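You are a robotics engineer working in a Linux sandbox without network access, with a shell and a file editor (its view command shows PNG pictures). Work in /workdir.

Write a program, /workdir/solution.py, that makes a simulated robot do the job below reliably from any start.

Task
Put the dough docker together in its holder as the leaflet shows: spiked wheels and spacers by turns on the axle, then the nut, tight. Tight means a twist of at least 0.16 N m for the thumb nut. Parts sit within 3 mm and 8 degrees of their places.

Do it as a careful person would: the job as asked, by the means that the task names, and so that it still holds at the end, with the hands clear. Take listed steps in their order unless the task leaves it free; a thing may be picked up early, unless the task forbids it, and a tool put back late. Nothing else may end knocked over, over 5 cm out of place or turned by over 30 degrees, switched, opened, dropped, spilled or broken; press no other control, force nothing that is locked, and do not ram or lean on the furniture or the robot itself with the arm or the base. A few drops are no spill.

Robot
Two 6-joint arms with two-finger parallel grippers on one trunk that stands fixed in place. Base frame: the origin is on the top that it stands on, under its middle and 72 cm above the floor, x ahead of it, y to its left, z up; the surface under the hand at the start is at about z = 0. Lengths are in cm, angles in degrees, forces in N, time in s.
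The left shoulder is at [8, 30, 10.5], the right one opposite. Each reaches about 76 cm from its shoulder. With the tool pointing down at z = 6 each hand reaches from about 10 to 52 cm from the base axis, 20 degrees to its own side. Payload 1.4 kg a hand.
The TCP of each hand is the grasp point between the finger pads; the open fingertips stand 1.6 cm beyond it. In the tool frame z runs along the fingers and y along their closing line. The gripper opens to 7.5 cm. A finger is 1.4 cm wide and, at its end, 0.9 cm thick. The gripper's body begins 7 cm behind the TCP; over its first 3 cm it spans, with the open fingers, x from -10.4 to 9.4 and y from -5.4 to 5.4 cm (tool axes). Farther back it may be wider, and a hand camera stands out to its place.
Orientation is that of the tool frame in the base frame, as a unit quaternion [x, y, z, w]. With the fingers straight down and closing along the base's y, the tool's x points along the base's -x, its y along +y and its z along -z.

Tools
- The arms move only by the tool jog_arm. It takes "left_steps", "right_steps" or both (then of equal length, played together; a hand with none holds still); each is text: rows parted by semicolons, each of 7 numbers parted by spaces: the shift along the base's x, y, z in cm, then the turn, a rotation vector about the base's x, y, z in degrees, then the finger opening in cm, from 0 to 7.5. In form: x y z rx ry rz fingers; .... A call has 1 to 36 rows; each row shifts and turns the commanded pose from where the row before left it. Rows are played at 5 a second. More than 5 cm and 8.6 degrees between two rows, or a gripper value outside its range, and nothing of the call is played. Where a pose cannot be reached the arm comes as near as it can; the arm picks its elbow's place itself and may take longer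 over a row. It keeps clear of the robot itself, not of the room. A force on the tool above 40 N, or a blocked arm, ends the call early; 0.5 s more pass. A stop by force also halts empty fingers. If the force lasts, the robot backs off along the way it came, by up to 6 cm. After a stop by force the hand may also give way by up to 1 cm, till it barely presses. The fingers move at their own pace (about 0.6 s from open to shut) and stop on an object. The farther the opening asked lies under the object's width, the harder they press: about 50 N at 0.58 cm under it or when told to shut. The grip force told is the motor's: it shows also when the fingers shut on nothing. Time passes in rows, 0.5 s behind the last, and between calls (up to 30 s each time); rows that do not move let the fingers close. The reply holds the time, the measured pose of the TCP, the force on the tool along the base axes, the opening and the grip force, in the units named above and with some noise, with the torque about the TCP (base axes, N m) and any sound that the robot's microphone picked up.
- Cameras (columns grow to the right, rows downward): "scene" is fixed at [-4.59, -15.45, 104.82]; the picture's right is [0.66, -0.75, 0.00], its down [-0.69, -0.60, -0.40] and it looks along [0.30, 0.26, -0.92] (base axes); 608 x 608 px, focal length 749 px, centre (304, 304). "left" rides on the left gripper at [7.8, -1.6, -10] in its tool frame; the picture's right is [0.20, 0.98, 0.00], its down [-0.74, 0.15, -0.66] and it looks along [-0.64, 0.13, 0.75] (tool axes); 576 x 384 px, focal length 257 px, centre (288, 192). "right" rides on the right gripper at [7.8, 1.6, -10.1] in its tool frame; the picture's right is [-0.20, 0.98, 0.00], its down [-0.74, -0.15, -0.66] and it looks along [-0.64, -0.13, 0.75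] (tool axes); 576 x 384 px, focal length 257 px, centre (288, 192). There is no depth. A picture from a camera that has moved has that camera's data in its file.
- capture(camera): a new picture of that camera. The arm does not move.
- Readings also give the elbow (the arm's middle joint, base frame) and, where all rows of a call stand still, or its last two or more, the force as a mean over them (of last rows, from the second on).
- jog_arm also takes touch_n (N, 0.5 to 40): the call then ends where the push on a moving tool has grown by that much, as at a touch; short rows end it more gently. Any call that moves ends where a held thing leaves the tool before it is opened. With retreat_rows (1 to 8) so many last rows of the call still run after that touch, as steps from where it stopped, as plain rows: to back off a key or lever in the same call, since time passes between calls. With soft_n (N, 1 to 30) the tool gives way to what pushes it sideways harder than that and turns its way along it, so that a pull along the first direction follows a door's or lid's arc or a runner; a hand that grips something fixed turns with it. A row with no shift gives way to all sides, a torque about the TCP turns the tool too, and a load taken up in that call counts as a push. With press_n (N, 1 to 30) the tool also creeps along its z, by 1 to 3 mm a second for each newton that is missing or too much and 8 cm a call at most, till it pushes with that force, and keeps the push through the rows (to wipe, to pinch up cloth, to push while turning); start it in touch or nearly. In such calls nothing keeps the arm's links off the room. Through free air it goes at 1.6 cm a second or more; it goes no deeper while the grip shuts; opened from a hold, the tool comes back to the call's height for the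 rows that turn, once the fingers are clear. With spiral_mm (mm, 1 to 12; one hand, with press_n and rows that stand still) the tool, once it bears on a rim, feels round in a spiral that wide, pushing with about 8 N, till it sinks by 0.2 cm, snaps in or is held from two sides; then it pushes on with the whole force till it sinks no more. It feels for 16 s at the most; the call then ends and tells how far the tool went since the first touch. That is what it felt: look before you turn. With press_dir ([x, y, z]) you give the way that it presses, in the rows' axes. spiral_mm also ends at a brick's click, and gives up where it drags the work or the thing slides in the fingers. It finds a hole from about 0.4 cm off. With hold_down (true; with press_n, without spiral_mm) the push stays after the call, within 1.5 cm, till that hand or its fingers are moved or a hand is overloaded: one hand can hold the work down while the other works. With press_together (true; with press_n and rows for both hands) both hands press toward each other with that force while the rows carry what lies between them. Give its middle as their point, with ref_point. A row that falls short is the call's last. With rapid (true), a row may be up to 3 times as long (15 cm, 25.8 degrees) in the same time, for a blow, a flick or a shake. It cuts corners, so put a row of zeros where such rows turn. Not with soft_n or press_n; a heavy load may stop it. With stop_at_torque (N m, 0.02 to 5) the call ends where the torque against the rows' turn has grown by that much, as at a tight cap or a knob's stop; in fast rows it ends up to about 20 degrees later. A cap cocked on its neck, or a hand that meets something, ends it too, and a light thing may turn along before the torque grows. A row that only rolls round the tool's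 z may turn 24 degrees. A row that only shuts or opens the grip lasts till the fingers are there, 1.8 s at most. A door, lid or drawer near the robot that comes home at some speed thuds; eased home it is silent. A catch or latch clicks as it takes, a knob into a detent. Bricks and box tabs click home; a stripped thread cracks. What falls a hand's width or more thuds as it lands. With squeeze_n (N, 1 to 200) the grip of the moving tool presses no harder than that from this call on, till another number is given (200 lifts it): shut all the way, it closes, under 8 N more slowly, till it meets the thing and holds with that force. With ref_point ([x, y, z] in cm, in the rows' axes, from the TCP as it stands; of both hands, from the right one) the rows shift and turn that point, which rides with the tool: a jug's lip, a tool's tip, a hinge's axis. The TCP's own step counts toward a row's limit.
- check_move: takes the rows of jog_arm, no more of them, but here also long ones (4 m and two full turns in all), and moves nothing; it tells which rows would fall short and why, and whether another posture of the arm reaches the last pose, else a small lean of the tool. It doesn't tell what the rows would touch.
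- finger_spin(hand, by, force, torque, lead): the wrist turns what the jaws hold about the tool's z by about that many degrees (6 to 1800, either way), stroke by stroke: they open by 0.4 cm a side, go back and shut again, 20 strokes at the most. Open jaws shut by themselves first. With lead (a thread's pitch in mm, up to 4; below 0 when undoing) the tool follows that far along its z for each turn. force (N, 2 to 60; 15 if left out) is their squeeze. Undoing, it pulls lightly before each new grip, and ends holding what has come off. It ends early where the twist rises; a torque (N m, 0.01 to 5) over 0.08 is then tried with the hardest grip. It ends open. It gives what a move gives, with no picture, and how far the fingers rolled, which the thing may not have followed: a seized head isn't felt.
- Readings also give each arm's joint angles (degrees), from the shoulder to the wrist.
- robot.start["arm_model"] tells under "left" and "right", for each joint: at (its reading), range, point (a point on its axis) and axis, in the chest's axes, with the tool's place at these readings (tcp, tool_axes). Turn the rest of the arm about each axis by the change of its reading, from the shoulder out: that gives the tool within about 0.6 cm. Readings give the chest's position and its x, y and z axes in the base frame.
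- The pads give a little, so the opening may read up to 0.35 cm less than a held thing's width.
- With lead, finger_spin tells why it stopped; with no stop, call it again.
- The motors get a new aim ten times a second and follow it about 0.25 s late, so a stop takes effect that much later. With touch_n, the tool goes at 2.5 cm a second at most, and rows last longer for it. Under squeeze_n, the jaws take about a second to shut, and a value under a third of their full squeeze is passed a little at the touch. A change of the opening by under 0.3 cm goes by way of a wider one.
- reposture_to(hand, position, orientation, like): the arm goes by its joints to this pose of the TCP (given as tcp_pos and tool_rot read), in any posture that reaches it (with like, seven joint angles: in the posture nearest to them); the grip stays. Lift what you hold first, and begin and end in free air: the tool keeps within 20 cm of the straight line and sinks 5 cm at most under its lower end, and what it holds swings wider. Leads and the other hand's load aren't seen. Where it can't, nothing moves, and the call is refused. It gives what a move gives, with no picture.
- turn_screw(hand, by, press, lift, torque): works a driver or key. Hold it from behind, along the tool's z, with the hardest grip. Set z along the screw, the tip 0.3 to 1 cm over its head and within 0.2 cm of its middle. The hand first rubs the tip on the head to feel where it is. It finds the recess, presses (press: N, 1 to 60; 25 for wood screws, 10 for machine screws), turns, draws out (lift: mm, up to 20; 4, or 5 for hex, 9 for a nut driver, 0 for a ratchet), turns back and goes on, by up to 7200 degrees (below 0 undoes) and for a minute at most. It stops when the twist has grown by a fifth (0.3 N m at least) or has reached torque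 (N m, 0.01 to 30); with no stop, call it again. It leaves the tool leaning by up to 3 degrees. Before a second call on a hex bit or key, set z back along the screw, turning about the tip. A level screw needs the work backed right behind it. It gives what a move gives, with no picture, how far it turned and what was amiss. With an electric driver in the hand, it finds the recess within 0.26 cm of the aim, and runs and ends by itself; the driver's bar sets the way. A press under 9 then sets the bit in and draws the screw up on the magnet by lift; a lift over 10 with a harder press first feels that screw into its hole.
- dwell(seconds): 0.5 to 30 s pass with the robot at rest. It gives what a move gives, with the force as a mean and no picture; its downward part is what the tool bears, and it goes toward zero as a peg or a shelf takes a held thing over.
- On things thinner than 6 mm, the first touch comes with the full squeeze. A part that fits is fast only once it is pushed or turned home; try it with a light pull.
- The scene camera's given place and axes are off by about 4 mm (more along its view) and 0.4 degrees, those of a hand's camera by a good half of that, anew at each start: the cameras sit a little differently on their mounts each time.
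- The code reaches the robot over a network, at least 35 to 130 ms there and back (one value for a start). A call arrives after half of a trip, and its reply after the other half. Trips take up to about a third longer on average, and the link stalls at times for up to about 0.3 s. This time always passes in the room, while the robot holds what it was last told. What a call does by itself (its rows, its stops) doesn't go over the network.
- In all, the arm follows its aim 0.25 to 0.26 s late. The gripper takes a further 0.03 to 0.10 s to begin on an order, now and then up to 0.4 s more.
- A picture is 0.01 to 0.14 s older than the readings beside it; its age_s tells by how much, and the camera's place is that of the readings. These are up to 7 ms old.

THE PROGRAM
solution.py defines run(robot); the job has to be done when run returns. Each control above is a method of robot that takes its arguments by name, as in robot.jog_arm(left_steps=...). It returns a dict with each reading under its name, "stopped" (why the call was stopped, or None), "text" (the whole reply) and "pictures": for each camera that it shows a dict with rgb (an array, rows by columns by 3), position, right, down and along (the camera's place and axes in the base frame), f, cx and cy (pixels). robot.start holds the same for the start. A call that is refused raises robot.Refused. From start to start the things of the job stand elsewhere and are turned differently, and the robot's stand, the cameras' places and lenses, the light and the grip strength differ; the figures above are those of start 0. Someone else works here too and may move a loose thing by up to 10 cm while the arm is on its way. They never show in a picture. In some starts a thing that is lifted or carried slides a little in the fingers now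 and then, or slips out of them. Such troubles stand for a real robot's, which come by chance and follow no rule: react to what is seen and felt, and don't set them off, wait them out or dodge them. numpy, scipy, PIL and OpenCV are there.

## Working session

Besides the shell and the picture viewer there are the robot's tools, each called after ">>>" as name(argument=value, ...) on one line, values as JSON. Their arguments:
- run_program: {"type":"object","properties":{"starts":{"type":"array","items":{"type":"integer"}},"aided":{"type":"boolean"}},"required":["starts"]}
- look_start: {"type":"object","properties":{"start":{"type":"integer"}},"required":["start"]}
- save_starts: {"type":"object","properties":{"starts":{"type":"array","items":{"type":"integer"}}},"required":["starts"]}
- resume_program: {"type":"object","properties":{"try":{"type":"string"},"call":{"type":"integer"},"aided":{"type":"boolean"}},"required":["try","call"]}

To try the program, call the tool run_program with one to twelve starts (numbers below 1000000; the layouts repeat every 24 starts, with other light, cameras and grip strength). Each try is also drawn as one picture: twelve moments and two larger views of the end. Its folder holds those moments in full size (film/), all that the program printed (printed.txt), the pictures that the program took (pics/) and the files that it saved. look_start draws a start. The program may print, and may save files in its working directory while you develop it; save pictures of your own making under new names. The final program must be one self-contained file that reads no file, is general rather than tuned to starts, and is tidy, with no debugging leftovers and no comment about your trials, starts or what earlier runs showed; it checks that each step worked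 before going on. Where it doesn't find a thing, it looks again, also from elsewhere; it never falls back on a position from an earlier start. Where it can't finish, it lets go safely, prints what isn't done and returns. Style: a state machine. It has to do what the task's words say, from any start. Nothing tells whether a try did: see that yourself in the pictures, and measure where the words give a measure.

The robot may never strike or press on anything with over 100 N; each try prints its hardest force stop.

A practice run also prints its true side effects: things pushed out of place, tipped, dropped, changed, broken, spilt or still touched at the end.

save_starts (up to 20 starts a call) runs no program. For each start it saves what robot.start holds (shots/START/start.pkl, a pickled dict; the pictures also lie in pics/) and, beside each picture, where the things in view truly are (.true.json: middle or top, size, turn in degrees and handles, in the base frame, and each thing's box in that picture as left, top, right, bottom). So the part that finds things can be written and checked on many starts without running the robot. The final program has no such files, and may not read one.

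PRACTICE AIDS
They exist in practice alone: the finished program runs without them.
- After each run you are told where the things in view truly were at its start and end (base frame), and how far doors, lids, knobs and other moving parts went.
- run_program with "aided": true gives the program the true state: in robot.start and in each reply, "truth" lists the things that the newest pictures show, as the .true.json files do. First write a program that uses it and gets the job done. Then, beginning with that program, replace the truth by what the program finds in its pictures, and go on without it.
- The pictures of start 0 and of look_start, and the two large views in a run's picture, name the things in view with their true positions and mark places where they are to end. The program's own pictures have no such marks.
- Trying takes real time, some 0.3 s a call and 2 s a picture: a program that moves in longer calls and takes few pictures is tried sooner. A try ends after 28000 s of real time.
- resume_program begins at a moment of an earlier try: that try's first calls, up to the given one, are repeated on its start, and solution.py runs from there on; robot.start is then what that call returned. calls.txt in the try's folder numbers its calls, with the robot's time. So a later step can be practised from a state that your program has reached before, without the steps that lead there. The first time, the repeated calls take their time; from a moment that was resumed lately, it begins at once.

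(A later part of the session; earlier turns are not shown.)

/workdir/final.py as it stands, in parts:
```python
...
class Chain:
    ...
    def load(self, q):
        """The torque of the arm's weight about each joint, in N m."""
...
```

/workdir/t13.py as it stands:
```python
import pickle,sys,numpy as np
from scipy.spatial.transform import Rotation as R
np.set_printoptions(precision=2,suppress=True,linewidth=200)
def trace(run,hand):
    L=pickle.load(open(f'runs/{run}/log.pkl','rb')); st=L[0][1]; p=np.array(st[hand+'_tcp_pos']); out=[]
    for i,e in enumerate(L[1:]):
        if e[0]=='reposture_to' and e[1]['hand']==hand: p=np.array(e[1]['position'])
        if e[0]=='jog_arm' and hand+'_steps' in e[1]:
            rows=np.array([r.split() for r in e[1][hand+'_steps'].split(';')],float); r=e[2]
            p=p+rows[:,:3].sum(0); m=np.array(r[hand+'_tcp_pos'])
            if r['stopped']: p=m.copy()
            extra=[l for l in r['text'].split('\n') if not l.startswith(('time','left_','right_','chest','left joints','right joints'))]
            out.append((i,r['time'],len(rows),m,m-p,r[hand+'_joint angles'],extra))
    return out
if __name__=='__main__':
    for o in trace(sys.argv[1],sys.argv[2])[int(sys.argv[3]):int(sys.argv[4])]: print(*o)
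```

```bash
cd /workdir; python t13.py 029_start14 right 75 260 | cut -c1-200
```

```text
209 520.5 6 [27.36  2.43 20.33] [ 0.13  0.45 -0.07] [56.1, 17.3, 0.0, 66.8, 73.2, 89.8, 3.8] []
210 522.3 6 [27.35  2.45 20.41] [0.15 0.45 0.01] [56.2, 17.5, 0.0, 66.4, 73.5, 89.9, 3.8] []
211 524.1 6 [27.3   2.5  20.42] [0.11 0.47 0.02] [56.4, 17.3, 0.0, 66.7, 73.2, 90.2, 3.8] []
212 525.9 6 [27.28  2.56 20.3 ] [ 0.08  0.54 -0.1 ] [56.3, 17.9, 0.0, 66.0, 73.7, 89.8, 4.0] []
214 529.5 6 [27.34  2.53 20.45] [0.1  0.51 0.04] [56.3, 17.3, 0.0, 66.6, 73.2, 90.0, 3.8] []
215 531.3 6 [27.35  2.6  20.39] [ 0.13  0.59 -0.02] [56.4, 17.8, 0.0, 65.9, 73.6, 90.1, 4.1] []
216 533.1 6 [27.42  2.54 20.39] [ 0.18  0.53 -0.02] [56.3, 17.5, 0.0, 66.5, 73.2, 90.3, 4.0] []
217 535.5 6 [27.37  2.56 20.48] [0.17 0.54 0.07] [56.4, 17.6, 0.0, 66.0, 73.5, 90.2, 3.9] []
219 539.0 6 [27.42  2.6  20.42] [ 0.24  0.53 -0.01] [56.1, 18.1, 0.0, 65.5, 74.0, 89.6, 3.7] []
220 540.8 6 [27.33  2.67 20.47] [0.18 0.57 0.04] [56.4, 17.9, 0.0, 65.6, 73.7, 90.0, 4.1] []
221 542.6 6 [27.33  2.62 20.39] [ 0.16  0.53 -0.04] [56.5, 17.6, 0.0, 66.3, 73.3, 90.3, 4.2] []
222 544.4 6 [27.53  2.56 20.46] [0.35 0.48 0.03] [56.1, 17.8, 0.0, 65.8, 73.5, 89.9, 3.8] []
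223 547.1 6 [27.38  2.8  17.65] [0.33 0.63 0.53] [56.5, 14.1, 0.0, 77.8, 63.4, 90.3, 4.4] []
224 549.7 10 [27.27  2.72 20.42] [0.25 0.54 0.  ] [56.5, 17.9, 0.0, 65.8, 73.6, 89.9, 4.0] []
226 553.4 6 [27.46  2.78 20.65] [0.22 0.52 0.17] [56.2, 18.4, 0.0, 64.6, 74.2, 89.8, 4.1] []
227 555.2 6 [27.48  2.77 20.61] [0.23 0.52 0.13] [56.4, 18.2, 0.0, 65.0, 73.9, 90.2, 4.1] []
228 557.0 6 [27.44  2.73 20.65] [0.19 0.49 0.17] [56.3, 18.3, 0.0, 64.7, 74.2, 89.8, 3.7] []
229 558.8 6 [27.49  2.83 20.62] [0.23 0.59 0.14] [56.3, 18.8, 0.0, 64.1, 74.5, 89.8, 3.9] []
231 562.3 6 [27.48  2.78 20.6 ] [0.22 0.57 0.15] [56.5, 18.2, 0.0, 65.0, 73.9, 90.4, 4.1] []
232 564.1 6 [27.49  2.74 20.53] [0.23 0.53 0.08] [56.2, 18.7, 0.0, 64.4, 74.5, 89.8, 3.9] []
233 566.0 6 [27.37  2.71 20.61] [0.12 0.49 0.16] [56.4, 18.3, 0.0, 64.8, 74.3, 90.2, 4.2] []
234 567.8 6 [27.45  2.62 20.68] [0.18 0.42 0.23] [56.1, 18.4, 0.0, 64.5, 74.6, 89.7, 3.8] []
236 572.1 6 [27.4   2.82 20.53] [0.15 0.6  0.08] [56.6, 18.5, 0.0, 64.7, 74.3, 90.5, 4.2] []
237 573.9 6 [27.44  2.67 20.65] [0.15 0.48 0.2 ] [56.3, 18.2, 0.0, 64.8, 74.3, 90.0, 3.8] []
238 575.7 6 [27.49  2.72 20.56] [0.21 0.52 0.11] [56.2, 18.3, 0.0, 65.0, 74.0, 89.8, 3.8] []
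239 577.5 6 [27.37  2.78 20.61] [0.11 0.56 0.16] [56.3, 18.2, 0.0, 64.9, 74.1, 89.8, 4.1] []
240 579.3 6 [27.45  2.69 17.6 ] [-0.01  0.61  0.47] [56.2, 15.0, 0.0, 76.5, 64.8, 90.0, 4.2] []
241 581.9 10 [27.43  2.58 20.68] [0.2  0.55 0.25] [56.3, 17.8, 0.0, 65.3, 74.0, 90.1, 3.9] []
243 585.2 6 [27.36  2.46 20.69] [0.24 0.5  0.25] [56.2, 17.9, 0.0, 65.2, 74.3, 89.9, 3.8] []
244 587.1 6 [27.23  2.57 20.66] [0.15 0.59 0.22] [56.5, 17.8, 0.0, 65.3, 74.3, 90.2, 4.3] []
245 588.9 6 [27.38  2.46 20.72] [0.26 0.51 0.28] [56.2, 17.9, 0.0, 65.0, 74.5, 90.0, 3.9] []
246 590.7 6 [27.37  2.48 20.7 ] [0.3  0.49 0.26] [56.3, 17.7, 0.0, 65.4, 74.2, 90.2, 4.0] []
248 594.2 6 [27.2   2.52 20.63] [0.17 0.52 0.21] [56.5, 17.9, 0.0, 65.3, 74.4, 90.1, 4.0] []
249 596.0 6 [27.35  2.41 20.68] [0.28 0.44 0.26] [56.1, 17.7, 0.0, 65.4, 74.3, 89.7, 3.8] []
250 598.0 6 [27.4   2.5  20.62] [0.37 0.5  0.2 ] [56.3, 17.6, 0.0, 65.7, 73.9, 90.2, 4.0] []
251 600.1 6 [27.2   2.45 20.66] [0.21 0.42 0.24] [56.5, 17.3, 0.0, 66.0, 73.9, 90.1, 4.0] []
253 603.9 6 [27.33  2.39 20.69] [0.32 0.4  0.3 ] [56.2, 17.3, 0.0, 66.1, 73.8, 90.1, 4.0] []
254 605.7 6 [27.15  2.44 20.71] [0.19 0.43 0.32] [56.4, 17.2, 0.0, 66.0, 73.9, 89.9, 3.9] []
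255 607.5 6 [27.25  2.48 20.69] [0.24 0.5  0.3 ] [56.3, 17.7, 0.0, 65.4, 74.3, 89.9, 4.1] []
256 609.8 6 [27.26  2.48 20.6 ] [0.23 0.51 0.21] [56.4, 17.6, 0.0, 65.7, 74.0, 90.2, 4.0] []
257 611.8 7 [27.26  2.45 17.61] [0.24 0.47 0.54] [56.4, 14.1, 0.0, 77.6, 64.4, 90.3, 4.0] []
258 614.4 10 [27.52  2.6  20.71] [0.4  0.52 0.32] [56.1, 18.4, 0.0, 64.4, 74.6, 89.7, 3.6] []
260 618.9 6 [27.24  2.78 20.79] [0.3  0.53 0.34] [56.8, 17.9, 0.0, 65.0, 74.0, 90.4, 4.4] []
261 620.7 6 [27.35  2.79 20.72] [0.39 0.55 0.27] [56.5, 18.4, 0.0, 64.3, 74.6, 90.0, 4.2] []
262 622.6 6 [27.27  2.73 20.73] [0.34 0.47 0.28] [56.5, 18.2, 0.0, 64.6, 74.5, 90.1, 4.1] []
263 624.4 6 [27.17  2.77 20.8 ] [0.25 0.51 0.35] [56.7, 18.3, 0.0, 64.3, 74.7, 90.0, 4.1] []
265 628.6 6 [27.27  2.61 20.7 ] [0.28 0.41 0.27] [56.4, 18.1, 0.0, 64.8, 74.5, 90.0, 4.2] []
266 631.0 6 [27.22  2.74 20.73] [0.26 0.52 0.3 ] [56.8, 18.0, 0.0, 64.9, 74.2, 90.6, 4.4] []
267 632.9 6 [27.25  2.69 20.87] [0.26 0.49 0.44] [56.4, 18.6, 0.0, 63.8, 75.3, 89.8, 4.3] []
268 635.2 6 [27.29  2.77 20.83] [0.29 0.57 0.4 ] [56.6, 18.4, 0.0, 64.2, 74.8, 90.1, 4.0] []
270 639.0 6 [27.4   2.6  20.98] [0.4  0.4  0.37] [56.2, 18.6, 0.0, 63.4, 75.5, 89.7, 3.8] []
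271 641.4 6 [27.23  2.77 21.03] [0.31 0.52 0.42] [56.7, 18.6, 0.0, 63.4, 75.4, 90.4, 4.5] []
272 643.8 6 [27.17  2.8  20.95] [0.22 0.57 0.34] [56.7, 18.5, 0.0, 63.8, 75.1, 90.1, 4.3] []
273 645.6 6 [27.28  2.75 20.94] [0.26 0.56 0.33] [56.5, 18.4, 0.0, 63.8, 75.1, 90.1, 4.2] []
274 648.5 7 [27.23  2.8  17.76] [0.23 0.6  0.47] [56.7, 15.0, 0.0, 76.1, 65.3, 90.3, 4.3] []
275 651.1 10 [27.41  2.52 20.89] [0.26 0.44 0.29] [56.1, 18.3, 0.0, 64.0, 75.1, 89.8, 3.8] []
277 654.8 6 [27.52  2.51 21.02] [0.27 0.48 0.41] [56.1, 18.6, 0.0, 63.3, 75.5, 90.1, 3.8] []
278 657.1 6 [27.57  2.52 20.99] [0.33 0.49 0.38] [56.0, 18.4, 0.0, 63.7, 75.1, 90.0, 3.7] []
279 658.9 6 [27.46  2.58 21.03] [0.24 0.54 0.42] [56.1, 18.5, 0.0, 63.6, 75.3, 89.8, 3.6] []
280 661.2 6 [27.57  2.52 21.  ] [0.31 0.5  0.39] [55.9, 18.5, 0.0, 63.5, 75.3, 89.8, 3.7] []
282 664.7 6 [27.65  2.61 21.01] [0.41 0.59 0.42] [56.0, 18.8, 0.0, 63.1, 75.4, 90.0, 3.7] []
283 667.0 6 [27.5   2.58 20.94] [0.29 0.55 0.35] [56.2, 18.6, 0.0, 63.5, 75.4, 90.1, 3.8] []
284 669.3 6 [27.57  2.51 20.97] [0.34 0.49 0.38] [55.9, 18.6, 0.0, 63.5, 75.4, 89.8, 3.7] []
285 671.6 6 [27.5   2.5  21.02] [0.29 0.47 0.43] [56.1, 18.2, 0.0, 64.0, 75.0, 89.9, 3.7] []
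287 675.6 6 [27.61  2.55 21.05] [0.37 0.53 0.45] [56.0, 18.7, 0.0, 63.2, 75.5, 89.9, 3.6] []
288 677.4 6 [27.63  2.59 21.  ] [0.4  0.56 0.4 ] [56.0, 18.5, 0.0, 63.6, 75.0, 89.9, 3.7] []
289 679.7 6 [27.49  2.6  20.94] [0.28 0.57 0.34] [56.2, 18.5, 0.0, 63.7, 75.2, 90.1, 3.9] []
290 682.0 6 [27.69  2.56 20.99] [0.43 0.56 0.39] [55.8, 19.0, 0.0, 62.9, 75.6, 89.7, 3.6] []
291 684.4 7 [27.61  2.54 17.81] [0.42 0.49 0.53] [56.0, 15.2, 0.0, 75.7, 65.6, 90.0, 3.8] []
292 687.0 10 [27.46  2.61 21.05] [0.36 0.5  0.45] [56.3, 18.5, 0.0, 63.5, 75.3, 90.1, 4.0] []
294 690.8 7 [27.61  2.86 21.06] [0.39 0.48 0.45] [56.4, 19.4, 0.0, 62.2, 75.7, 90.1, 3.7] []
295 692.8 7 [27.57  3.   21.12] [0.37 0.61 0.51] [56.3, 19.8, 0.0, 61.5, 76.1, 89.7, 3.9] []
296 694.8 7 [27.59  2.82 21.2 ] [0.36 0.45 0.59] [56.3, 19.6, 0.0, 61.5, 76.4, 90.1, 3.9] []
297 696.9 7 [27.59  2.93 21.07] [0.38 0.54 0.46] [56.3, 19.3, 0.0, 62.3, 75.5, 90.0, 3.9] []
299 700.7 7 [27.54  2.92 21.1 ] [0.31 0.5  0.43] [56.4, 19.7, 0.0, 61.7, 76.1, 90.1, 4.1] []
300 703.2 7 [27.57  2.89 21.26] [0.31 0.49 0.59] [56.3, 19.8, 0.0, 61.1, 76.6, 90.0, 3.9] []
301 705.2 7 [27.73  2.89 20.97] [0.47 0.49 0.3 ] [56.1, 19.7, 0.0, 61.8, 75.9, 90.0, 3.8] []
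302 707.3 7 [27.6   2.91 21.07] [0.4  0.47 0.4 ] [56.3, 19.2, 0.0, 62.5, 75.4, 90.0, 3.9] []
304 711.3 7 [27.57  2.84 21.04] [0.39 0.42 0.41] [56.3, 19.2, 0.0, 62.6, 75.5, 90.1, 4.0] []
305 713.3 7 [27.46  2.94 21.08] [0.29 0.52 0.45] [56.4, 19.1, 0.0, 62.6, 75.4, 90.0, 4.0] []
306 715.3 7 [27.59  2.89 21.04] [0.36 0.51 0.41] [56.3, 19.1, 0.0, 62.7, 75.3, 90.0, 3.8] []
307 717.3 7 [27.52  2.83 20.95] [0.29 0.44 0.32] [56.2, 19.2, 0.0, 62.7, 75.6, 89.7, 4.0] []
308 719.3 7 [27.55  2.93 17.76] [0.33 0.54 0.45] [56.3, 16.1, 0.0, 74.5, 66.1, 89.9, 4.0] []
309 721.9 10 [27.42  2.59 21.14] [0.35 0.45 0.53] [56.3, 18.4, 0.0, 63.5, 75.3, 90.2, 4.0] []
311 726.5 6 [27.3   2.36 20.95] [0.39 0.44 0.34] [56.3, 17.9, 0.0, 64.4, 75.1, 90.1, 3.8] []
312 728.8 6 [27.28  2.42 21.02] [0.4  0.48 0.41] [56.3, 17.9, 0.0, 64.3, 75.1, 90.0, 4.0] []
313 730.9 6 [27.17  2.4  21.06] [0.3  0.46 0.45] [56.5, 17.6, 0.0, 64.6, 75.0, 90.1, 4.0] []
314 732.7 6 [27.26  2.41 21.02] [0.36 0.49 0.41] [56.1, 18.1, 0.0, 64.1, 75.4, 89.5, 3.8] []
316 736.7 6 [27.2   2.42 21.39] [0.31 0.45 0.55] [56.5, 18.2, 0.0, 63.0, 76.2, 90.3, 4.2] []
317 738.5 6 [27.21  2.48 21.35] [0.31 0.52 0.51] [56.4, 18.6, 0.0, 62.6, 76.4, 90.0, 4.0] []
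318 740.3 6 [27.3   2.38 21.3 ] [0.38 0.43 0.46] [56.2, 18.2, 0.0, 63.3, 75.9, 90.1, 3.9] []
319 742.1 6 [27.25  2.5  21.26] [0.37 0.52 0.42] [56.3, 18.7, 0.0, 62.6, 76.3, 89.8, 3.9] []
321 746.2 7 [27.22  2.42 21.48] [0.31 0.45 0.63] [56.4, 18.2, 0.0, 62.7, 76.3, 90.3, 4.0] []
322 748.2 7 [27.24  2.56 21.44] [0.32 0.6  0.59] [56.4, 18.8, 0.0, 62.1, 76.7, 90.1, 4.0] []
323 750.2 7 [27.3   2.51 21.2 ] [0.35 0.57 0.35] [56.4, 18.7, 0.0, 62.7, 76.2, 90.0, 4.0] []
324 752.2 7 [27.34  2.52 21.31] [0.38 0.58 0.46] [56.3, 18.6, 0.0, 62.7, 76.1, 90.0, 4.0] []
325 754.2 7 [27.21  2.54 18.04] [0.3  0.58 0.51] [56.5, 15.3, 0.0, 74.9, 66.8, 90.1, 4.1] []
326 757.3 11 [27.36  2.64 21.38] [0.26 0.49 0.54] [56.4, 18.8, 0.0, 62.3, 76.3, 90.1, 4.1] []
327 761.6 18 [15.07 -3.11  3.  ] [0.25 0.62 1.24] [70.7, -3.6, 0.0, 130.5, 31.3, 89.9, 4.2] []
328 762.8 2 [15.06 -3.12  2.93] [0.24 0.61 1.17] [70.6, -3.4, 0.0, 130.5, 31.3, 89.9, 4.4] []
329 764.4 5 [15.57 -2.7  11.22] [0.09 0.45 0.32] [70.1, -7.3, 0.0, 114.7, 50.1, 90.0, 4.2] []
331 774.7 22 [ 16.48 -16.69  10.08] [0.13 0.45 1.11] [47.6, -33.1, 0.0, 133.3, 61.8, 76.7, -37.3] []
333 778.6 7 [ 16.28 -16.81   4.97] [0.2  0.47 1.23] [47.7, -31.4, 0.0, 144.0, 51.0, 76.3, -38.0] []
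335 781.9 6 [ 16.42 -16.68   5.16] [0.25 0.57 1.29] [47.4, -31.5, 0.0, 143.7, 51.0, 76.1, -38.3] []
336 783.8 6 [ 16.41 -16.69   5.07] [0.21 0.58 1.21] [47.7, -31.4, 0.0, 143.8, 50.8, 76.5, -37.9] []
337 785.6 6 [ 16.4 -16.6   5.1] [0.17 0.68 1.23] [47.9, -31.6, 0.0, 143.9, 50.6, 76.6, -37.8] []
338 787.4 6 [ 16.54 -16.73   5.07] [0.24 0.58 1.2 ] [46.9, -31.7, 0.0, 144.0, 50.7, 75.9, -38.8] []
339 788.5 3 [ 16.36 -16.77   2.72] [0.17 0.59 1.19] [47.6, -30.1, 0.0, 148.7, 44.8, 76.5, -37.8] []
340 789.7 3 [ 16.59 -16.59   2.51] [0.15 0.49 1.07] [47.6, -29.2, 0.0, 148.7, 43.7, 76.7, -37.7] []
341 791.9 2 [ 16.65 -16.57   2.42] [0.21 0.51 0.98] [47.5, -28.8, 0.0, 148.7, 43.5, 76.7, -37.7] []
343 798.5 25 [28.13  3.08 20.98] [0.28 0.59 0.42] [55.5, 21.1, 0.0, 59.9, 76.7, 88.0, -1.3] []
345 802.5 7 [27.97  3.07 21.16] [0.33 0.47 0.49] [55.8, 20.9, 0.0, 59.9, 76.9, 88.1, -1.3] []
346 804.6 7 [27.9   3.12 21.31] [0.39 0.45 0.59] [55.9, 20.6, 0.0, 59.9, 76.7, 88.3, -1.2] []
347 806.6 7 [27.88  3.15 21.29] [0.44 0.44 0.55] [55.9, 20.9, 0.0, 59.5, 77.1, 88.1, -1.1] []
348 808.6 7 [27.79  3.23 21.3 ] [0.41 0.48 0.55] [56.2, 21.0, 0.0, 59.3, 77.2, 88.3, -1.0] []
350 812.8 7 [27.76  3.16 21.3 ] [0.35 0.41 0.51] [56.1, 20.5, 0.0, 60.0, 76.7, 88.3, -0.9] []
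351 814.9 7 [27.86  3.31 21.38] [0.44 0.56 0.59] [56.0, 21.3, 0.0, 58.6, 77.5, 88.1, -1.0] []
352 817.4 7 [27.89  3.26 21.32] [0.47 0.52 0.53] [56.1, 20.9, 0.0, 59.4, 76.9, 88.4, -1.0] []
353 819.4 7 [27.81  3.21 21.34] [0.41 0.45 0.54] [56.0, 21.2, 0.0, 58.8, 77.5, 88.0, -1.0] []
355 823.8 7 [27.67  3.31 21.28] [0.29 0.56 0.51] [56.4, 20.9, 0.0, 59.5, 77.0, 88.5, -1.0] []
356 825.8 7 [27.85  3.18 21.28] [0.4  0.47 0.51] [55.9, 20.9, 0.0, 59.5, 77.1, 88.0, -1.0] []
357 827.8 7 [27.84  3.1  21.32] [0.42 0.37 0.55] [55.9, 20.7, 0.0, 59.8, 77.0, 88.1, -1.0] []
358 829.9 7 [27.82  3.34 21.25] [0.45 0.58 0.48] [56.2, 21.2, 0.0, 59.2, 77.1, 88.3, -1.0] []
359 832.2 7 [27.79  3.25 17.99] [0.37 0.52 0.53] [56.4, 17.3, 0.0, 72.5, 67.0, 88.8, -0.7] []
360 835.0 11 [27.81  3.27 21.33] [0.41 0.53 0.56] [56.0, 21.1, 0.0, 59.2, 77.2, 88.0, -1.0] []
362 838.8 7 [27.86  3.25 21.3 ] [0.44 0.51 0.51] [56.0, 21.3, 0.0, 58.9, 77.3, 88.1, -1.2] []
363 841.7 7 [27.88  3.32 21.25] [0.48 0.57 0.46] [56.2, 21.4, 0.0, 59.0, 77.2, 88.5, -0.7] []
364 843.7 7 [27.92  3.26 21.31] [0.52 0.51 0.52] [55.9, 21.5, 0.0, 58.5, 77.7, 87.9, -1.3] []
365 846.1 7 [27.87  3.33 21.23] [0.51 0.55 0.44] [56.1, 21.3, 0.0, 59.0, 77.2, 88.2, -0.8] []
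367 850.2 7 [27.88  3.28 21.22] [0.51 0.49 0.43] [56.1, 21.4, 0.0, 59.0, 77.3, 88.3, -0.9] []
368 852.5 7 [27.79  3.23 21.41] [0.44 0.43 0.62] [56.1, 21.3, 0.0, 58.7, 77.6, 88.3, -1.0] []
369 855.2 7 [27.84  3.24 21.25] [0.48 0.45 0.46] [56.1, 21.3, 0.0, 59.1, 77.3, 88.3, -0.9] []
370 857.7 7 [27.94  3.31 21.34] [0.59 0.51 0.55] [55.9, 21.3, 0.0, 58.8, 77.2, 88.1, -1.1] []
372 862.2 7 [27.83  3.32 21.31] [0.52 0.5  0.53] [56.2, 21.6, 0.0, 58.4, 77.7, 88.2, -1.1] []
373 865.0 7 [27.79  3.47 21.28] [0.47 0.66 0.5 ] [56.3, 21.7, 0.0, 58.4, 77.5, 88.4, -0.7] []
374 868.1 7 [27.94  3.38 21.32] [0.55 0.61 0.54] [56.1, 21.2, 0.0, 59.0, 77.0, 88.3, -0.9] []
375 871.8 7 [27.89  3.26 21.36] [0.52 0.48 0.58] [56.1, 21.2, 0.0, 58.9, 77.3, 88.5, -0.9] []
376 873.8 7 [27.84  3.37 18.39] [0.55 0.54 0.92] [56.2, 17.2, 0.0, 71.9, 67.1, 88.5, -0.8] []
377 876.6 11 [27.88  3.25 21.41] [0.55 0.48 0.65] [55.8, 21.5, 0.0, 58.4, 77.8, 87.5, -1.3] []
379 881.1 7 [27.88  3.45 21.91] [0.51 0.51 0.61] [56.0, 22.7, 0.0, 55.5, 79.5, 88.0, -1.0] []
380 883.1 7 [27.97  3.51 21.71] [0.58 0.58 0.41] [56.2, 22.8, 0.0, 55.6, 79.3, 88.4, -1.0] []
381 885.1 7 [27.91  3.41 21.82] [0.53 0.48 0.52] [56.2, 22.7, 0.0, 55.6, 79.5, 88.3, -1.0] []
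382 887.1 7 [27.95  3.39 21.87] [0.58 0.45 0.57] [56.1, 22.7, 0.0, 55.4, 79.7, 88.3, -1.0] []
384 892.0 7 [27.82  3.5  21.95] [0.5  0.56 0.69] [56.3, 22.5, 0.0, 55.6, 79.4, 88.2, -0.9] []
385 894.0 7 [27.99  3.46 21.72] [0.62 0.55 0.46] [56.0, 23.0, 0.0, 55.4, 79.6, 88.0, -0.9] []
386 896.0 7 [27.91  3.45 21.86] [0.57 0.52 0.6 ] [56.1, 22.8, 0.0, 55.3, 79.7, 88.0, -1.0] []
387 898.0 7 [27.85  3.44 21.85] [0.51 0.51 0.59] [56.4, 22.4, 0.0, 55.9, 79.3, 88.8, -0.7] []
389 903.0 7 [27.84  3.56 22.18] [0.46 0.64 0.62] [56.4, 23.0, 0.0, 54.3, 80.2, 88.4, -0.7] []
390 905.0 7 [28.04  3.35 22.12] [0.59 0.47 0.56] [55.8, 23.0, 0.0, 54.4, 80.3, 87.9, -1.4] []
391 907.0 7 [27.83  3.36 22.17] [0.46 0.44 0.61] [56.1, 22.7, 0.0, 54.7, 80.3, 88.1, -0.8] []
392 909.0 7 [27.84  3.46 22.04] [0.45 0.55 0.48] [56.3, 23.1, 0.0, 54.4, 80.4, 88.4, -0.9] []
393 911.2 8 [27.97  3.36 18.9 ] [0.33 0.61 0.66] [56.0, 19.5, 0.0, 67.3, 71.0, 88.3, -0.9] []
394 914.1 11 [27.83  3.3  22.13] [0.47 0.57 0.59] [56.2, 22.4, 0.0, 55.2, 80.0, 88.4, -1.0] []
396 918.8 7 [27.66  3.07 22.24] [0.35 0.45 0.68] [56.2, 21.7, 0.0, 56.0, 79.9, 88.3, -0.8] []
397 920.8 7 [27.78  3.12 22.21] [0.45 0.52 0.65] [56.0, 22.0, 0.0, 55.7, 79.9, 88.1, -1.1] []
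398 922.8 7 [27.83  3.17 22.02] [0.52 0.56 0.46] [55.9, 22.2, 0.0, 55.7, 79.8, 88.0, -0.9] []
399 924.8 7 [27.79  3.14 22.18] [0.5  0.51 0.62] [56.0, 22.0, 0.0, 55.8, 79.7, 88.2, -1.0] []
401 929.8 7 [27.76  3.09 22.35] [0.49 0.45 0.8 ] [56.0, 22.0, 0.0, 55.2, 80.2, 88.2, -1.2] []
402 931.8 7 [27.74  3.05 22.32] [0.49 0.4  0.77] [55.9, 21.8, 0.0, 55.6, 80.0, 88.1, -1.0] []
403 933.8 7 [27.72  3.15 22.06] [0.5  0.48 0.51] [56.3, 22.2, 0.0, 55.7, 80.0, 88.7, -0.9] []
404 935.8 7 [27.8   3.1  22.18] [0.57 0.44 0.63] [55.9, 22.1, 0.0, 55.6, 80.0, 87.8, -1.2] []
406 941.0 7 [27.8   3.21 22.28] [0.59 0.54 0.73] [56.2, 22.4, 0.0, 55.0, 80.3, 88.4, -1.0] []
407 943.1 7 [27.64  3.24 22.33] [0.43 0.58 0.78] [56.3, 22.1, 0.0, 55.1, 80.2, 88.3, -0.6] []
408 945.1 7 [27.76  3.02 22.22] [0.47 0.41 0.67] [55.9, 22.0, 0.0, 55.5, 80.2, 88.1, -1.2] []
409 947.1 7 [27.71  3.11 22.28] [0.45 0.48 0.73] [56.1, 21.8, 0.0, 55.8, 79.8, 88.2, -1.0] []
410 949.3 8 [27.73  3.13 18.92] [0.48 0.5  0.69] [56.2, 17.8, 0.0, 69.5, 69.6, 88.5, -0.8] []
411 952.3 12 [27.89  3.14 22.24] [0.53 0.41 0.7 ] [56.0, 22.3, 0.0, 55.1, 80.2, 88.3, -1.0] []
413 957.5 7 [27.65  3.25 22.35] [0.49 0.39 0.8 ] [56.2, 22.5, 0.0, 54.5, 80.7, 88.0, -0.9] []
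414 959.5 7 [27.71  3.38 22.2 ] [0.56 0.51 0.65] [56.4, 22.8, 0.0, 54.4, 80.6, 88.4, -0.7] []
415 961.6 7 [27.7   3.29 22.36] [0.55 0.42 0.81] [56.2, 22.4, 0.0, 54.7, 80.4, 88.2, -0.7] []
416 963.6 7 [27.6   3.38 22.27] [0.47 0.5  0.72] [56.6, 22.5, 0.0, 54.7, 80.4, 88.6, -0.6] []
418 968.2 7 [27.66  3.3  22.2 ] [0.49 0.45 0.66] [56.3, 22.3, 0.0, 55.1, 80.2, 88.3, -0.9] []
419 970.2 7 [27.76  3.28 22.19] [0.59 0.43 0.65] [56.0, 22.8, 0.0, 54.4, 80.7, 87.9, -0.9] []
420 972.2 7 [27.7   3.29 22.31] [0.58 0.41 0.77] [56.3, 22.5, 0.0, 54.6, 80.5, 88.4, -0.9] []
421 974.3 7 [27.75  3.28 22.28] [0.65 0.38 0.74] [56.3, 22.6, 0.0, 54.6, 80.5, 88.5, -0.7] []
423 978.8 7 [27.69  3.35 22.35] [0.62 0.42 0.79] [56.2, 23.0, 0.0, 53.9, 81.0, 88.0, -0.8] []
424 980.8 7 [27.63  3.33 22.4 ] [0.56 0.4  0.84] [56.5, 22.5, 0.0, 54.5, 80.5, 88.5, -0.6] []
425 982.9 7 [27.59  3.26 22.39] [0.5  0.34 0.83] [56.4, 22.5, 0.0, 54.4, 80.8, 88.3, -0.7] []
426 984.9 7 [27.69  3.29 22.37] [0.58 0.38 0.81] [56.3, 22.4, 0.0, 54.6, 80.5, 88.3, -0.7] []
427 987.1 8 [27.66  3.29 19.08] [0.6  0.36 0.84] [56.4, 18.3, 0.0, 68.5, 70.3, 88.4, -0.6] []
428 990.1 12 [27.81  3.18 22.33] [0.58 0.34 0.77] [56.0, 22.2, 0.0, 55.0, 80.2, 88.1, -1.1] []
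430 995.2 7 [27.95  3.07 22.4 ] [0.61 0.29 0.85] [55.8, 22.4, 0.0, 54.5, 80.7, 88.4, -1.2] []
431 997.3 7 [27.94  3.12 22.38] [0.64 0.32 0.83] [55.8, 22.7, 0.0, 54.2, 80.8, 87.9, -1.4] []
432 999.3 7 [27.89  3.17 22.35] [0.6  0.36 0.8 ] [55.9, 22.7, 0.0, 54.2, 80.8, 88.0, -1.2] []
433 1001.3 7 [27.97  3.09 22.35] [0.67 0.29 0.8 ] [55.8, 22.5, 0.0, 54.5, 80.7, 88.1, -1.3] []
```

```bash
cd /workdir; grep -n -E "==|settle|STOP|anchor|sunk" runs/029_start14/out.txt | sed 's/  */ /g; s/\[ /[/g' | awk 'NR<60 || NR%12==0' | cut -c1-170 | head -110
```

```text
1:== SURVEY 0
30:== CHOOSE 0
32:== GRASP 0
37: settle [-0.16 0.08 0.1 ] [-0. -0.18 0.25] [0.67 0.59 0.55 -0.7 0.73 0.84]
38: settle [0.07 0.09 0.06] [-0.03 -0.34 -0.3 ] [0.44 0.44 0.65 -0.88 0.7 0.2 ]
43:== THREAD 0
49: settle [-0.14 0.02 0.68] [-0.81 -0.51 0.01] [0.42 -0.44 -0.09 -0.49 0.51 0.36]
50: settle [-0.14 0.02 0.28] [-0.4 -0.2 -0.02] [0.53 -0.73 0.25 -0.62 0.5 0.48]
51: settle [-0. 0.16 0.04] [-0.04 0.1 -0.1 ] [0.27 -0.71 0.39 -0.48 0.35 0.15]
52: settle [0.04 -0.08 0.06] [-0.04 -0.06 0.17] [0.41 -0.46 -0.03 -0.46 0.5 0.47]
53: sunk 0.77 [0.04 -0.01 0.77] [-0.1, 1.3, -0.7] [0.54 -0.6 0.31 -0.77 0.55 0.43]
54:== LOWER 0
56:== VERIFY 0
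59:== CHOOSE 1
61:== GRASP 1
66: settle [-0.01 0.05 -0.25] [-0.34 0.02 0.01] [0.48 0.68 0.79 -0.93 0.72 0.25]
71:== THREAD 1
77: settle [-0.18 -0.15 0.47] [0.91 -0.55 -0.36] [0.48 -1.14 1.22 -1.23 0.71 0.64]
78: settle [-0.07 -0.11 0.34] [0.48 0.21 0.3 ] [0.23 -1.05 0.77 -0.72 0.09 0.13]
79: settle [0.05 0.07 0.01] [-0.19 -0.37 -0.11] [0.52 -0.73 0.64 -0.85 0.82 0.42]
80: settle [0.04 -0.03 0.1 ] [0.02 -0.39 0.02] [0.51 -0.99 0.79 -0.96 0.93 0.31]
85: settle [0.02 -0.05 0.09] [0.04 -0.39 0.02] [0.52 -0.99 0.79 -0.96 0.93 0.31]
86: sunk 0.75 [0.05 -0.11 0.75] [1.9, 3.3, 2.1] [0.24 -0.98 0.95 -0.94 0.84 0.18]
87:== LOWER 1
89:== VERIFY 1
92:== CHOOSE 2
94:== GRASP 2
99: settle [-0.05 -0.21 0.4 ] [-0.49 -0.65 0.13] [0.89 0.43 0.51 -0.73 0.9 0.91]
100: settle [0.01 0. 0.07] [-0.24 -0.02 -0.14] [0.63 0.66 0.47 -0.73 0.61 0.52]
105:== THREAD 2
111: settle [-0.19 0.12 0.55] [-0.91 -0.59 -0.11] [0.66 -0.83 0.38 -0.75 0.55 0.54]
112: settle [0.02 0.07 0.12] [-0.11 -0.05 -0.01] [0.55 -0.58 0.31 -0.61 0.55 0.46]
113: settle [-0. 0.08 0.11] [-0.26 -0.06 0.29] [0.47 -0.85 0.53 -0.75 0.52 0.69]
114: settle [0.05 -0.01 0.02] [0.24 -0.04 -0.08] [0.56 -0.45 0.03 -0.4 0.7 0.51]
119: settle [0.03 -0.04 0.05] [0.23 -0.06 -0.08] [0.56 -0.45 0.03 -0.4 0.7 0.51]
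120: sunk 0.90 [0.01 -0.01 0.9 ] [4.1, -4.3, 3.7] [0.56 -0.61 0.04 -0.44 0.73 0.53]
121:== LOWER 2
123:== VERIFY 2
126:== CHOOSE 3
128:== GRASP 3
133: settle [0.07 0.22 -0.02] [0.16 -0.22 -0.27] [0.48 0.76 1.04 -1.39 0.85 0.45]
134: settle [-0.02 0.1 0.15] [0.16 0.2 -0.04] [0.43 0.66 0.64 -0.73 0.58 0.52]
137:== SET_DOWN 3
139:== CHOOSE 3
141:== GRASP 3
146: settle [0.06 -0.13 -0.14] [-0.2 0.18 0.09] [0.2 0.95 0.96 -1.03 0.7 0.14]
147: settle [0.06 0.02 0.04] [0.13 0.06 -0.13] [0.17 0.93 0.69 -0.88 0.52 0.28]
150:== SET_DOWN 3
152:== CHOOSE 3
154:== GRASP 3
159: settle [-0.04 0.1 0.19] [0.35 -0.53 0.42] [0.47 0.4 1.03 -1. 0.93 0.15]
164:== THREAD 3
170: settle [-0.18 0.13 0.46] [0.96 -0.1 0.12] [0.29 -1.17 1.42 -1.38 0.32 0.24]
171: settle [-0.12 -0.05 0.28] [0.49 -0.15 0.02] [0.32 -1.44 1.5 -1.33 0.37 0.28]
172: settle [-0.1 0.01 0.08] [0.13 -0.36 0.1 ] [0.56 -1.61 1.83 -1.6 0.68 0.31]
173: settle [0.01 -0.04 0. ] [-0.25 0.33 -0.12] [0.35 -1.07 1.07 -0.89 0.45 0.34]
178: settle [-0.01 -0.03 0.02] [-0.25 0.34 -0.12] [0.35 -1.07 1.07 -0.88 0.45 0.34]
179: sunk 0.81 [-0.01 0.06 0.81] [1.9, 2.3, 1.6] [0.33 -1.08 1.09 -1.02 0.24 0.18]
180:== LOWER 3
182:== VERIFY 3
212:== CHOOSE 4
292: sunk 0.68 [0.09 0.01 0.68] [4.0, -3.2, 2.6] [0.48 -1.18 1.63 -1.5 0.48 0.6 ]
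321: settle [-0.19 -0.18 -0.01] [-0.17 -0.14 0.16] [0.06 -2.21 2.55 -1.51 0.6 -0.07]
345: settle [-0.25 -0.29 -0.29] [-0.67 0.26 -0.02] [0.14 -2.2 2.89 -1.71 0.55 0.13]
369: settle [-0.08 -0.4 -0.32] [-0.64 0.29 -0.17] [0.19 -2.72 3.78 -2.16 0.56 0.37]
389: sunk -0.01 [-0.24 -0.39 -0.01] [1.8, 2.8, 2.4] [-0.26 -2.33 4.16 -2.75 0.49 -0.19]
413: settle [-0.25 -0.45 -0.66] [-0.6 0.21 0.1 ] [0.3 -2.98 4.83 -3.03 0.71 0.08]
437: settle [-0.26 -0.52 -0.79] [-0.47 0.51 0.23] [0.3 -3.24 5.52 -3.41 0.51 0.09]
461: settle [-0.37 -0.5 -0.82] [-0.54 0.39 -0.04] [0.44 -3.4 5.81 -3.54 0.77 0.29]
485: settle [-0.35 -0.52 -0.82] [-0.75 0.51 -0.05] [0.52 -3.02 5.16 -3.03 0.75 0.39]
505: settle [-0.37 -0.41 -0.83] [-0.5 0.42 0.02] [0.53 -3.23 5.59 -3.51 0.77 0.39]
527: settle [-0.25 -0.45 -0.48] [-0.22 0.43 -0.11] [-0.69 -0.78 3.13 -1.92 0.28 -0.52]
557: settle [-0.38 -0.46 -0.9 ] [-0.55 0.13 0.07] [0.53 -3.7 6.53 -4.1 0.9 0.68]
581: settle [-0.36 -0.58 -0.92] [-0.2 0.19 -0.2 ] [0.68 -4.31 7.5 -4.72 1.02 0.98]
605: settle [-0.34 -0.59 -0.7 ] [-0.09 0.6 0.12] [0.59 -4.38 7.82 -4.83 0.84 0.94]
625: settle [-0.35 -0.55 -0.91] [0.11 0.43 -0.01] [0.58 -4.54 7.89 -5. 0.84 1.13]
649: settle [-0.43 -0.51 -1.06] [-0.26 -0.23 -0. ] [0.99 -4.9 8.8 -5.62 1.55 1.47]
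673: settle [-0.35 -0.46 -1.19] [-0.35 0.11 -0.03] [1.2 -4.48 8.51 -5.48 1.62 1.85]
697: settle [-0.31 -0.57 -1.33] [0.02 0.3 -0.18] [0.87 -5.29 10.15 -6.51 1.22 1.8 ]
729:== LOOK_ROUND 5
758:== VERIFY 5
791:== GRASP 7
828: settle [-0.04 -0.07 0.02] [-0.02 0.18 -0.09] [0.36 -0.66 0.4 -0.52 0.37 0.28]
857: settle [0.08 0.06 0.04] [-0.12 -0.24 -0.26] [0.33 -1.08 0.83 -0.85 0.55 0.1 ]
891: settle [-0.09 -0.08 0.12] [-0.14 -0.19 0.08] [0.75 -1.03 0.69 -0.51 1.11 0.57]
```

```bash
cd /workdir; cat > t14.py <<'E'
import pickle,sys,numpy as np
from scipy.spatial.transform import Rotation as R
np.set_printoptions(precision=2,suppress=True,linewidth=200)
run,hand=sys.argv[1:3]
L=pickle.load(open(f'runs/{run}/log.pkl','rb')); st=L[0][1]; p=np.array(st[hand+'_tcp_pos']); q=R.from_quat(st[hand+'_tool_rot']); out=[]
for i,e in enumerate(L[1:]):
    if e[0]=='reposture_to' and e[1]['hand']==hand: p=np.array(e[1]['position']); q=R.from_quat(e[1]['orientation']); print(i,'repost')
    if e[0]=='jog_arm' and hand+'_steps' in e[1]:
        rows=np.array([r.split() for r in e[1][hand+'_steps'].split(';')],float); r=e[2]
        p=p+rows[:,:3].sum(0); m=np.array(r[hand+'_tcp_pos']); mq=R.from_quat(r[hand+'_tool_rot'])
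        for w in rows: q=R.from_rotvec(w[3:6],degrees=True)*q
        if r['stopped']: p=m.copy(); q=mq
        extra=[l for l in r['text'].split('\n') if not l.startswith(('time','left_','right_','chest','left joints','right joints'))]
        out.append((i,r['time'],len(rows),m,m-p,(mq*q.inv()).as_rotvec(degrees=True),extra))
for o in out[int(sys.argv[3]):int(sys.argv[4]):int(sys.argv[5])]: print(*o)
E
python t14.py 029_start14 right 0 90 1 | cut -c1-220
```

```text
1 8.2 17 [ 35.9  -60.18  21.46] [-0.01  0.42  0.23] [ 0.4  -0.27  0.58] []
22 59.8 15 [ 29.99 -27.88  21.41] [ 0.51 -0.17  0.  ] [-0.53 -0.44 -1.05] []
24 63.7 10 [ 36.74 -18.07  22.05] [-0.04 -0.33 -0.04] [-0.22 -0.35 -0.85] []
26 68.0 10 [33.23 -9.97 21.48] [ 0.28 -0.3   0.38] [ 0.03 -0.75 -0.88] []
28 73.0 14 [ 19.47 -14.45  22.  ] [0.07 0.05 0.15] [-0.1   0.48  0.43] []
30 77.6 12 [12.31 -5.18 21.84] [-0.02 -0.18 -0.1 ] [0.18 0.65 0.49] []
32 83.0 13 [13.22 -5.33 21.96] [ 0.02 -0.02  0.06] [-0.64 -0.24 -0.56] []
34 90.0 7 [26.64  0.94 22.06] [-0.43 -0.21  0.02] [-0.08  0.48  0.83] []
36 93.7 9 [27.9   0.37 21.85] [-0.1  -0.1   0.17] [-0.16 -0.41 -0.22] []
38 98.5 13 [25.85  1.57 21.69] [ 0.04 -0.02 -0.24] [-0.71  0.74  0.13] []
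40 106.9 22 [ 36.16 -60.33  22.34] [0.03 0.24 0.25] [-0.38  0.3  -0.15] []
61 163.3 26 [33.57 -7.03  9.23] [ 0.02 -0.01  0.58] [ 0.49 -0.1   0.17] []
63 166.5 6 [33.68 -7.01  4.62] [0.13 0.04 0.71] [ 0.82 -0.03  0.11] []
65 169.2 3 [33.56 -6.94  2.04] [0.07 0.08 0.61] [ 0.65 -0.02  0.27] []
66 171.4 2 [33.66 -7.01  1.96] [0.17 0.01 0.53] [ 0.69 -0.13  0.04] []
68 178.1 28 [27.42  2.44 19.39] [ 0.09 -0.05 -0.2 ] [-0.62  0.89  0.57] []
70 182.5 6 [27.3   2.4  19.53] [ 0.11  0.03 -0.33] [-0.66  0.49  0.16] []
71 185.0 7 [27.19  2.21 19.86] [ 0.04 -0.09 -0.2 ] [-0.36  0.92  0.29] []
72 187.1 7 [27.2   2.31 19.77] [ 0.02 -0.03 -0.29] [-0.52  1.14  0.28] []
74 190.5 5 [27.17  2.38 16.61] [-0.08  0.1  -0.19] [-0.4   0.97  0.29] []
75 192.1 5 [27.28  2.35 12.37] [ 0.05 -0.03 -0.3 ] [-0.51  1.15  0.03] []
76 193.3 2 [27.26  2.35 12.32] [ 0.03 -0.03 -0.35] [-0.71  0.76  0.1 ] []
77 196.3 12 [24.78 -1.39 22.05] [ 0.16  0.05 -0.05] [-0.66  0.76  0.26] []
79 205.9 21 [ 35.83 -60.46  22.18] [-0.04  0.56  0.1 ] [0.26 0.31 0.46] []
100 258.4 27 [39.98 -4.44  9.35] [-0.    0.18  0.83] [ 0.64 -0.27  0.07] []
102 261.4 6 [40.21 -4.71  4.68] [0.15 0.05 0.83] [ 0.46 -0.01  0.58] []
104 264.7 6 [40.29 -4.59  4.51] [0.19 0.02 0.67] [ 0.28 -0.36  0.43] []
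105 265.9 3 [40.24 -4.5   2.35] [ 0.31 -0.1   0.78] [-0.04 -0.78 -0.14] []
106 267.9 2 [40.26 -4.53  2.34] [ 0.33 -0.13  0.77] [ 0.06 -0.77 -0.11] []
107 275.0 30 [14.78 -3.73  2.5 ] [0.11 0.09 0.42] [-0.07 -0.14  0.01] []
108 276.2 2 [14.73 -3.7   2.5 ] [0.06 0.12 0.42] [ 0.03 -0.09  0.05] []
109 277.8 5 [14.86 -3.93  9.43] [-0.05 -0.09 -0.54] [-0.66 -0.12 -0.09] []
111 287.1 26 [ 34.58 -13.09   9.04] [-0.06  0.17  0.78] [-0.06 -0.84  0.17] []
113 290.3 7 [ 34.46 -12.93   4.32] [0.08 0.23 0.85] [ 0.93 -0.32  0.16] []
115 293.6 6 [ 34.46 -13.08   4.14] [0.04 0.15 0.74] [ 0.72 -0.26  0.27] []
116 294.8 3 [ 34.44 -13.06   1.9 ] [0.06 0.2  0.84] [ 0.31 -0.76  0.35] []
117 296.9 2 [ 34.36 -13.13   1.62] [-0.02  0.13  0.56] [ 0.08 -0.35  0.19] []
118 304.9 35 [25.61 -9.19  1.89] [0.02 0.21 0.54] [0.71 0.14 0.29] []
119 306.1 2 [25.59 -9.16  1.82] [-0.    0.24  0.47] [ 0.39 -0.13  0.06] []
120 307.7 5 [25.65 -9.22  8.93] [-0.2   0.11 -0.45] [-0.67  1.08  0.13] []
122 317.4 25 [15.09 -3.31  9.33] [-0.07  0.22  0.57] [ 0.52 -0.11  0.19] []
124 320.6 7 [15.12 -3.52  4.49] [-0.    0.23  0.6 ] [0.69 0.5  0.12] []
126 323.0 3 [15.1  -3.59  2.25] [0.03 0.14 0.58] [ 0.39  0.38 -0.13] []
127 325.2 2 [15.12 -3.61  2.17] [0.05 0.12 0.5 ] [0.29 0.29 0.01] []
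129 330.5 22 [27.34  2.04 19.62] [ 0.04 -0.02 -0.12] [-0.67  0.68  0.28] []
131 334.8 7 [27.28  2.22 19.81] [ 0.09  0.05 -0.25] [-0.9   0.8   0.25] []
132 336.6 6 [27.27  2.15 20.01] [ 0.15  0.02 -0.22] [-0.73  1.01  0.2 ] []
133 338.5 6 [27.15  2.2  20.09] [ 0.1   0.06 -0.19] [-0.56  0.66  0.44] []
135 341.4 5 [27.13  2.15 16.8 ] [ 0.1   0.01 -0.19] [-0.72  0.64  0.15] []
136 343.0 5 [27.1   2.18 12.82] [ 0.13  0.04 -0.08] [-0.64  0.46  0.15] []
137 344.2 2 [27.07  2.2  12.83] [ 0.1   0.06 -0.07] [-0.64  0.46  0.15] []
138 347.0 11 [24.57 -1.46 22.16] [0.05 0.1  0.  ] [-0.57  0.62  0.57] []
140 355.6 21 [ 35.89 -60.58  22.4 ] [0.01 0.62 0.18] [0.14 0.19 0.54] []
180 460.1 25 [25.   -9.01  9.08] [-0.03  0.56  0.68] [ 0.47 -0.05  0.38] []
182 463.7 7 [25.11 -9.42  4.21] [0.05 0.5  0.66] [0.71 0.06 0.34] []
184 466.8 6 [25.13 -9.37  4.33] [-0.05  0.49  0.59] [0.64 0.36 0.31] []
185 468.6 6 [25.18 -9.3   4.3 ] [-0.08  0.57  0.57] [0.86 0.23 0.58] []
186 470.4 6 [25.3  -9.42  4.43] [-0.02  0.49  0.64] [0.48 0.04 0.52] []
187 471.6 3 [25.24 -9.35  2.13] [0.13 0.47 0.72] [ 0.23 -0.36  0.22] []
188 473.8 2 [25.21 -9.31  2.09] [0.1  0.51 0.68] [ 0.22 -0.48  0.22] []
190 480.2 27 [27.52  2.42 19.61] [ 0.04  0.49 -0.19] [-0.35  0.83  0.36] []
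192 484.4 6 [27.31  2.26 20.08] [-0.    0.45 -0.04] [-0.48  0.53  0.38] []
193 486.2 6 [27.34  2.32 20.05] [ 0.06  0.49 -0.23] [-0.61  1.02  0.18] []
194 488.0 6 [27.37  2.36 20.31] [ 0.11  0.5  -0.03] [-0.69  0.78  0.54] []
195 490.4 6 [27.29  2.41 20.32] [ 0.02  0.47 -0.06] [-0.39  0.59  0.36] []
197 494.4 6 [27.31  2.42 20.26] [ 0.07  0.57 -0.12] [-0.88  0.93  0.35] []
198 496.2 6 [27.4   2.34 20.45] [0.1  0.43 0.04] [-0.38  0.47  0.33] []
199 498.1 6 [27.37  2.34 20.28] [ 0.13  0.43 -0.12] [-0.48  0.79  0.59] []
200 499.9 6 [27.19  2.36 20.43] [0.02 0.48 0.05] [-0.45  0.85  0.61] []
202 503.6 6 [27.24  2.43 20.44] [0.03 0.46 0.04] [-0.56  0.57  0.47] []
203 505.4 6 [27.23  2.45 20.34] [-0.    0.45 -0.07] [-0.49  0.62  0.39] []
204 507.2 6 [27.26  2.49 20.34] [ 0.04  0.54 -0.05] [-0.58  0.72  0.4 ] []
205 509.0 6 [27.31  2.48 20.32] [ 0.06  0.52 -0.08] [-0.61  0.89  0.47] []
206 512.9 6 [27.26  2.59 17.6 ] [0.03 0.58 0.51] [ 0.05 -0.06  0.43] []
207 516.4 10 [27.42  2.42 20.39] [ 0.11  0.46 -0.03] [-0.57  0.63  0.33] []
209 520.5 6 [27.36  2.43 20.33] [ 0.13  0.45 -0.07] [-0.55  0.92  0.31] []
210 522.3 6 [27.35  2.45 20.41] [0.15 0.45 0.01] [-0.54  0.84  0.29] []
211 524.1 6 [27.3   2.5  20.42] [0.11 0.47 0.02] [-0.58  0.61  0.43] []
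212 525.9 6 [27.28  2.56 20.3 ] [ 0.08  0.54 -0.1 ] [-0.8   1.07  0.56] []
214 529.5 6 [27.34  2.53 20.45] [0.1  0.51 0.04] [-0.41  0.71  0.69] []
215 531.3 6 [27.35  2.6  20.39] [ 0.13  0.59 -0.02] [-0.72  0.94  0.46] []
216 533.1 6 [27.42  2.54 20.39] [ 0.18  0.53 -0.02] [-0.63  0.48  0.27] []
217 535.5 6 [27.37  2.56 20.48] [0.17 0.54 0.07] [-0.66  0.46  0.46] []
219 539.0 6 [27.42  2.6  20.42] [ 0.24  0.53 -0.01] [-0.81  0.99  0.52] []
220 540.8 6 [27.33  2.67 20.47] [0.18 0.57 0.04] [-0.61  0.7   0.47] []
221 542.6 6 [27.33  2.62 20.39] [ 0.16  0.53 -0.04] [-0.72  0.55  0.29] []
222 544.4 6 [27.53  2.56 20.46] [0.35 0.48 0.03] [-0.55  0.7   0.36] []
223 547.1 6 [27.38  2.8  17.65] [0.33 0.63 0.53] [ 0.18 -0.07  0.13] []
224 549.7 10 [27.27  2.72 20.42] [0.25 0.54 0.  ] [-0.67  0.9   0.44] []
226 553.4 6 [27.46  2.78 20.65] [0.22 0.52 0.17] [-0.43  0.94  0.35] []
```

```bash
cd /workdir; cat t11.py | head -40; cat ed.py; cat exp_drop.py; ls runs | tail -50 | tr '\n' ' '; df -h /workdir | tail -1
```

```text
import re,glob
for f in sorted(glob.glob('runs/0[12][0-9]*/out.txt')):
    if not any(k in f for k in ('018','019','020','024','029','03')): continue
    t=open(f).read(); parts=re.split(r'(?=== CHOOSE)',t)
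    for p in parts:
        m=re.match(r'== CHOOSE (\d)',p)
        if not m or '== GRASP' not in p: continue
        k=int(m.group(1)); plan=re.findall(r'plan \[.*?\] (\w+) ([-\d.]+) (\d+)',p)
        y=re.search(r'held (\[.*?\]) yaw ([-\d.]+) (\[.*?\])?',p); w=re.findall(r'bore fit [\d.]+ \[.*?\] ([\d.]+)',p)
        ev='DROP' if 'left the tool' in p else 'CLOSE' if 'close to' in p else 'NOTWELL' if 'not well' in p else 'MOVED' if 'not where' in p else ''
        if k%2==0 and k<9 or ev: print(f[5:16],k,plan[-1] if plan else '',y.groups() if y else '',w[:3],ev)
import re
class Ed:
    def __init__(s,p): s.p='/workdir/src/'+p; s.s=open(s.p).read()
    def rep(s,a,b,n=1):
        assert s.s.count(a)==n,(a,s.s.count(a)); s.s=s.s.replace(a,b); return s
    def method(s,name,new):
        m=re.search(r'    def %s\(.*?(?=\n    def |\n    @property|\n    # ---|\n\n(def|class|@) ?|\Z)'%name,s.s,re.S)
        s.s=s.s[:m.start()]+new.strip('\n')+'\n'+s.s[m.end():]; return s
    def save(s): open(s.p,'w').write(s.s)

LIMIT = 1500
rng = np.random.default_rng(int(time.time() * 1000) % 100000)
_thread = Job.thread
DROPS = [WHEEL, SPACER, WHEEL, NUT]; count = [0]
def kind(self): return ORDER[self.seated] if self.seated < 2 else DROPS[count[0] % 4]
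Job.kind = property(kind)
def thread(self):
    if self.seated < 2: return _thread(self)
    arm, lean = self.plan.arm, self.plan.lean
    self.entry = self.entries(arm, lean)[0]; over = self.over_tip(self.entry, lean, HOVER)
    path = arm.path(arm.route(over) + arm.descent(over)); u = rng.random()
    n = len(path) if u < .45 else rng.integers(4, len(path) - 4)
    arm.follow(path[:n]); at = carry(arm.pose, self.held)
    arm.grip(self.kind.opening); self.held = None; name = NAMES[self.kind.name]
    before = getattr(self, 'before', {})
    self.make_way(None); self.scan()
    now = {tuple(t['centre']): t for t in self.robot.truth if t['name'] in NAMES.values()}
    print('DROP', self.robot.n, name, 'hover' if n == len(path) else 'row %d' % n, at, [(t['name'], t['centre'], t['tilt']) for c, t in now.items() if c not in before])
    self.before = now; count[0] += 1
    return State.CHOOSE
Job.thread = thread
_choose = Job.choose
def choose(self):
    if self.seated >= 2 and not hasattr(self, 'before'):
        self.make_way(None); self.scan(); self.before = {tuple(t['centre']): t for t in self.robot.truth if t['name'] in NAMES.values()}
    tip = self.tip
    for _ in range(4):
        try: return _choose(self)
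        except Setback: self.tip = tip; count[0] += 1
    return State.FINISH
Job.choose = choose
def recover(self):
    self.plan.arm.grip(self.kind.opening); self.held = None; self.make_way(None); self.scan(); count[0] += 1
    return State.CHOOSE
Job.recover = recover
009_start0 010_start0 011_start0 012_start0 013_start0 014_start0 015_start0 016_start10 016_start16 016_start2 016_start23 016_start4 016_start7 017_start4 018_start10 018_start16 018_start4 019_start10 019_start16 019_start4 019_start5 020_start10 020_start3 020_start4 020_start7 021_start0 021_start3 022_start1 022_start11 022_start6 022_start9 023_start0 024_start12 024_start16 024_start18 024_start23 024_start3 024_start5 025_start16 026_start16 027_start16 028_start16 029_start0 029_start1 029_start14 029_start15 029_start16 029_start2 029_start20 029_start6 /dev/vda        252G  3.8G   78G   5% /
```

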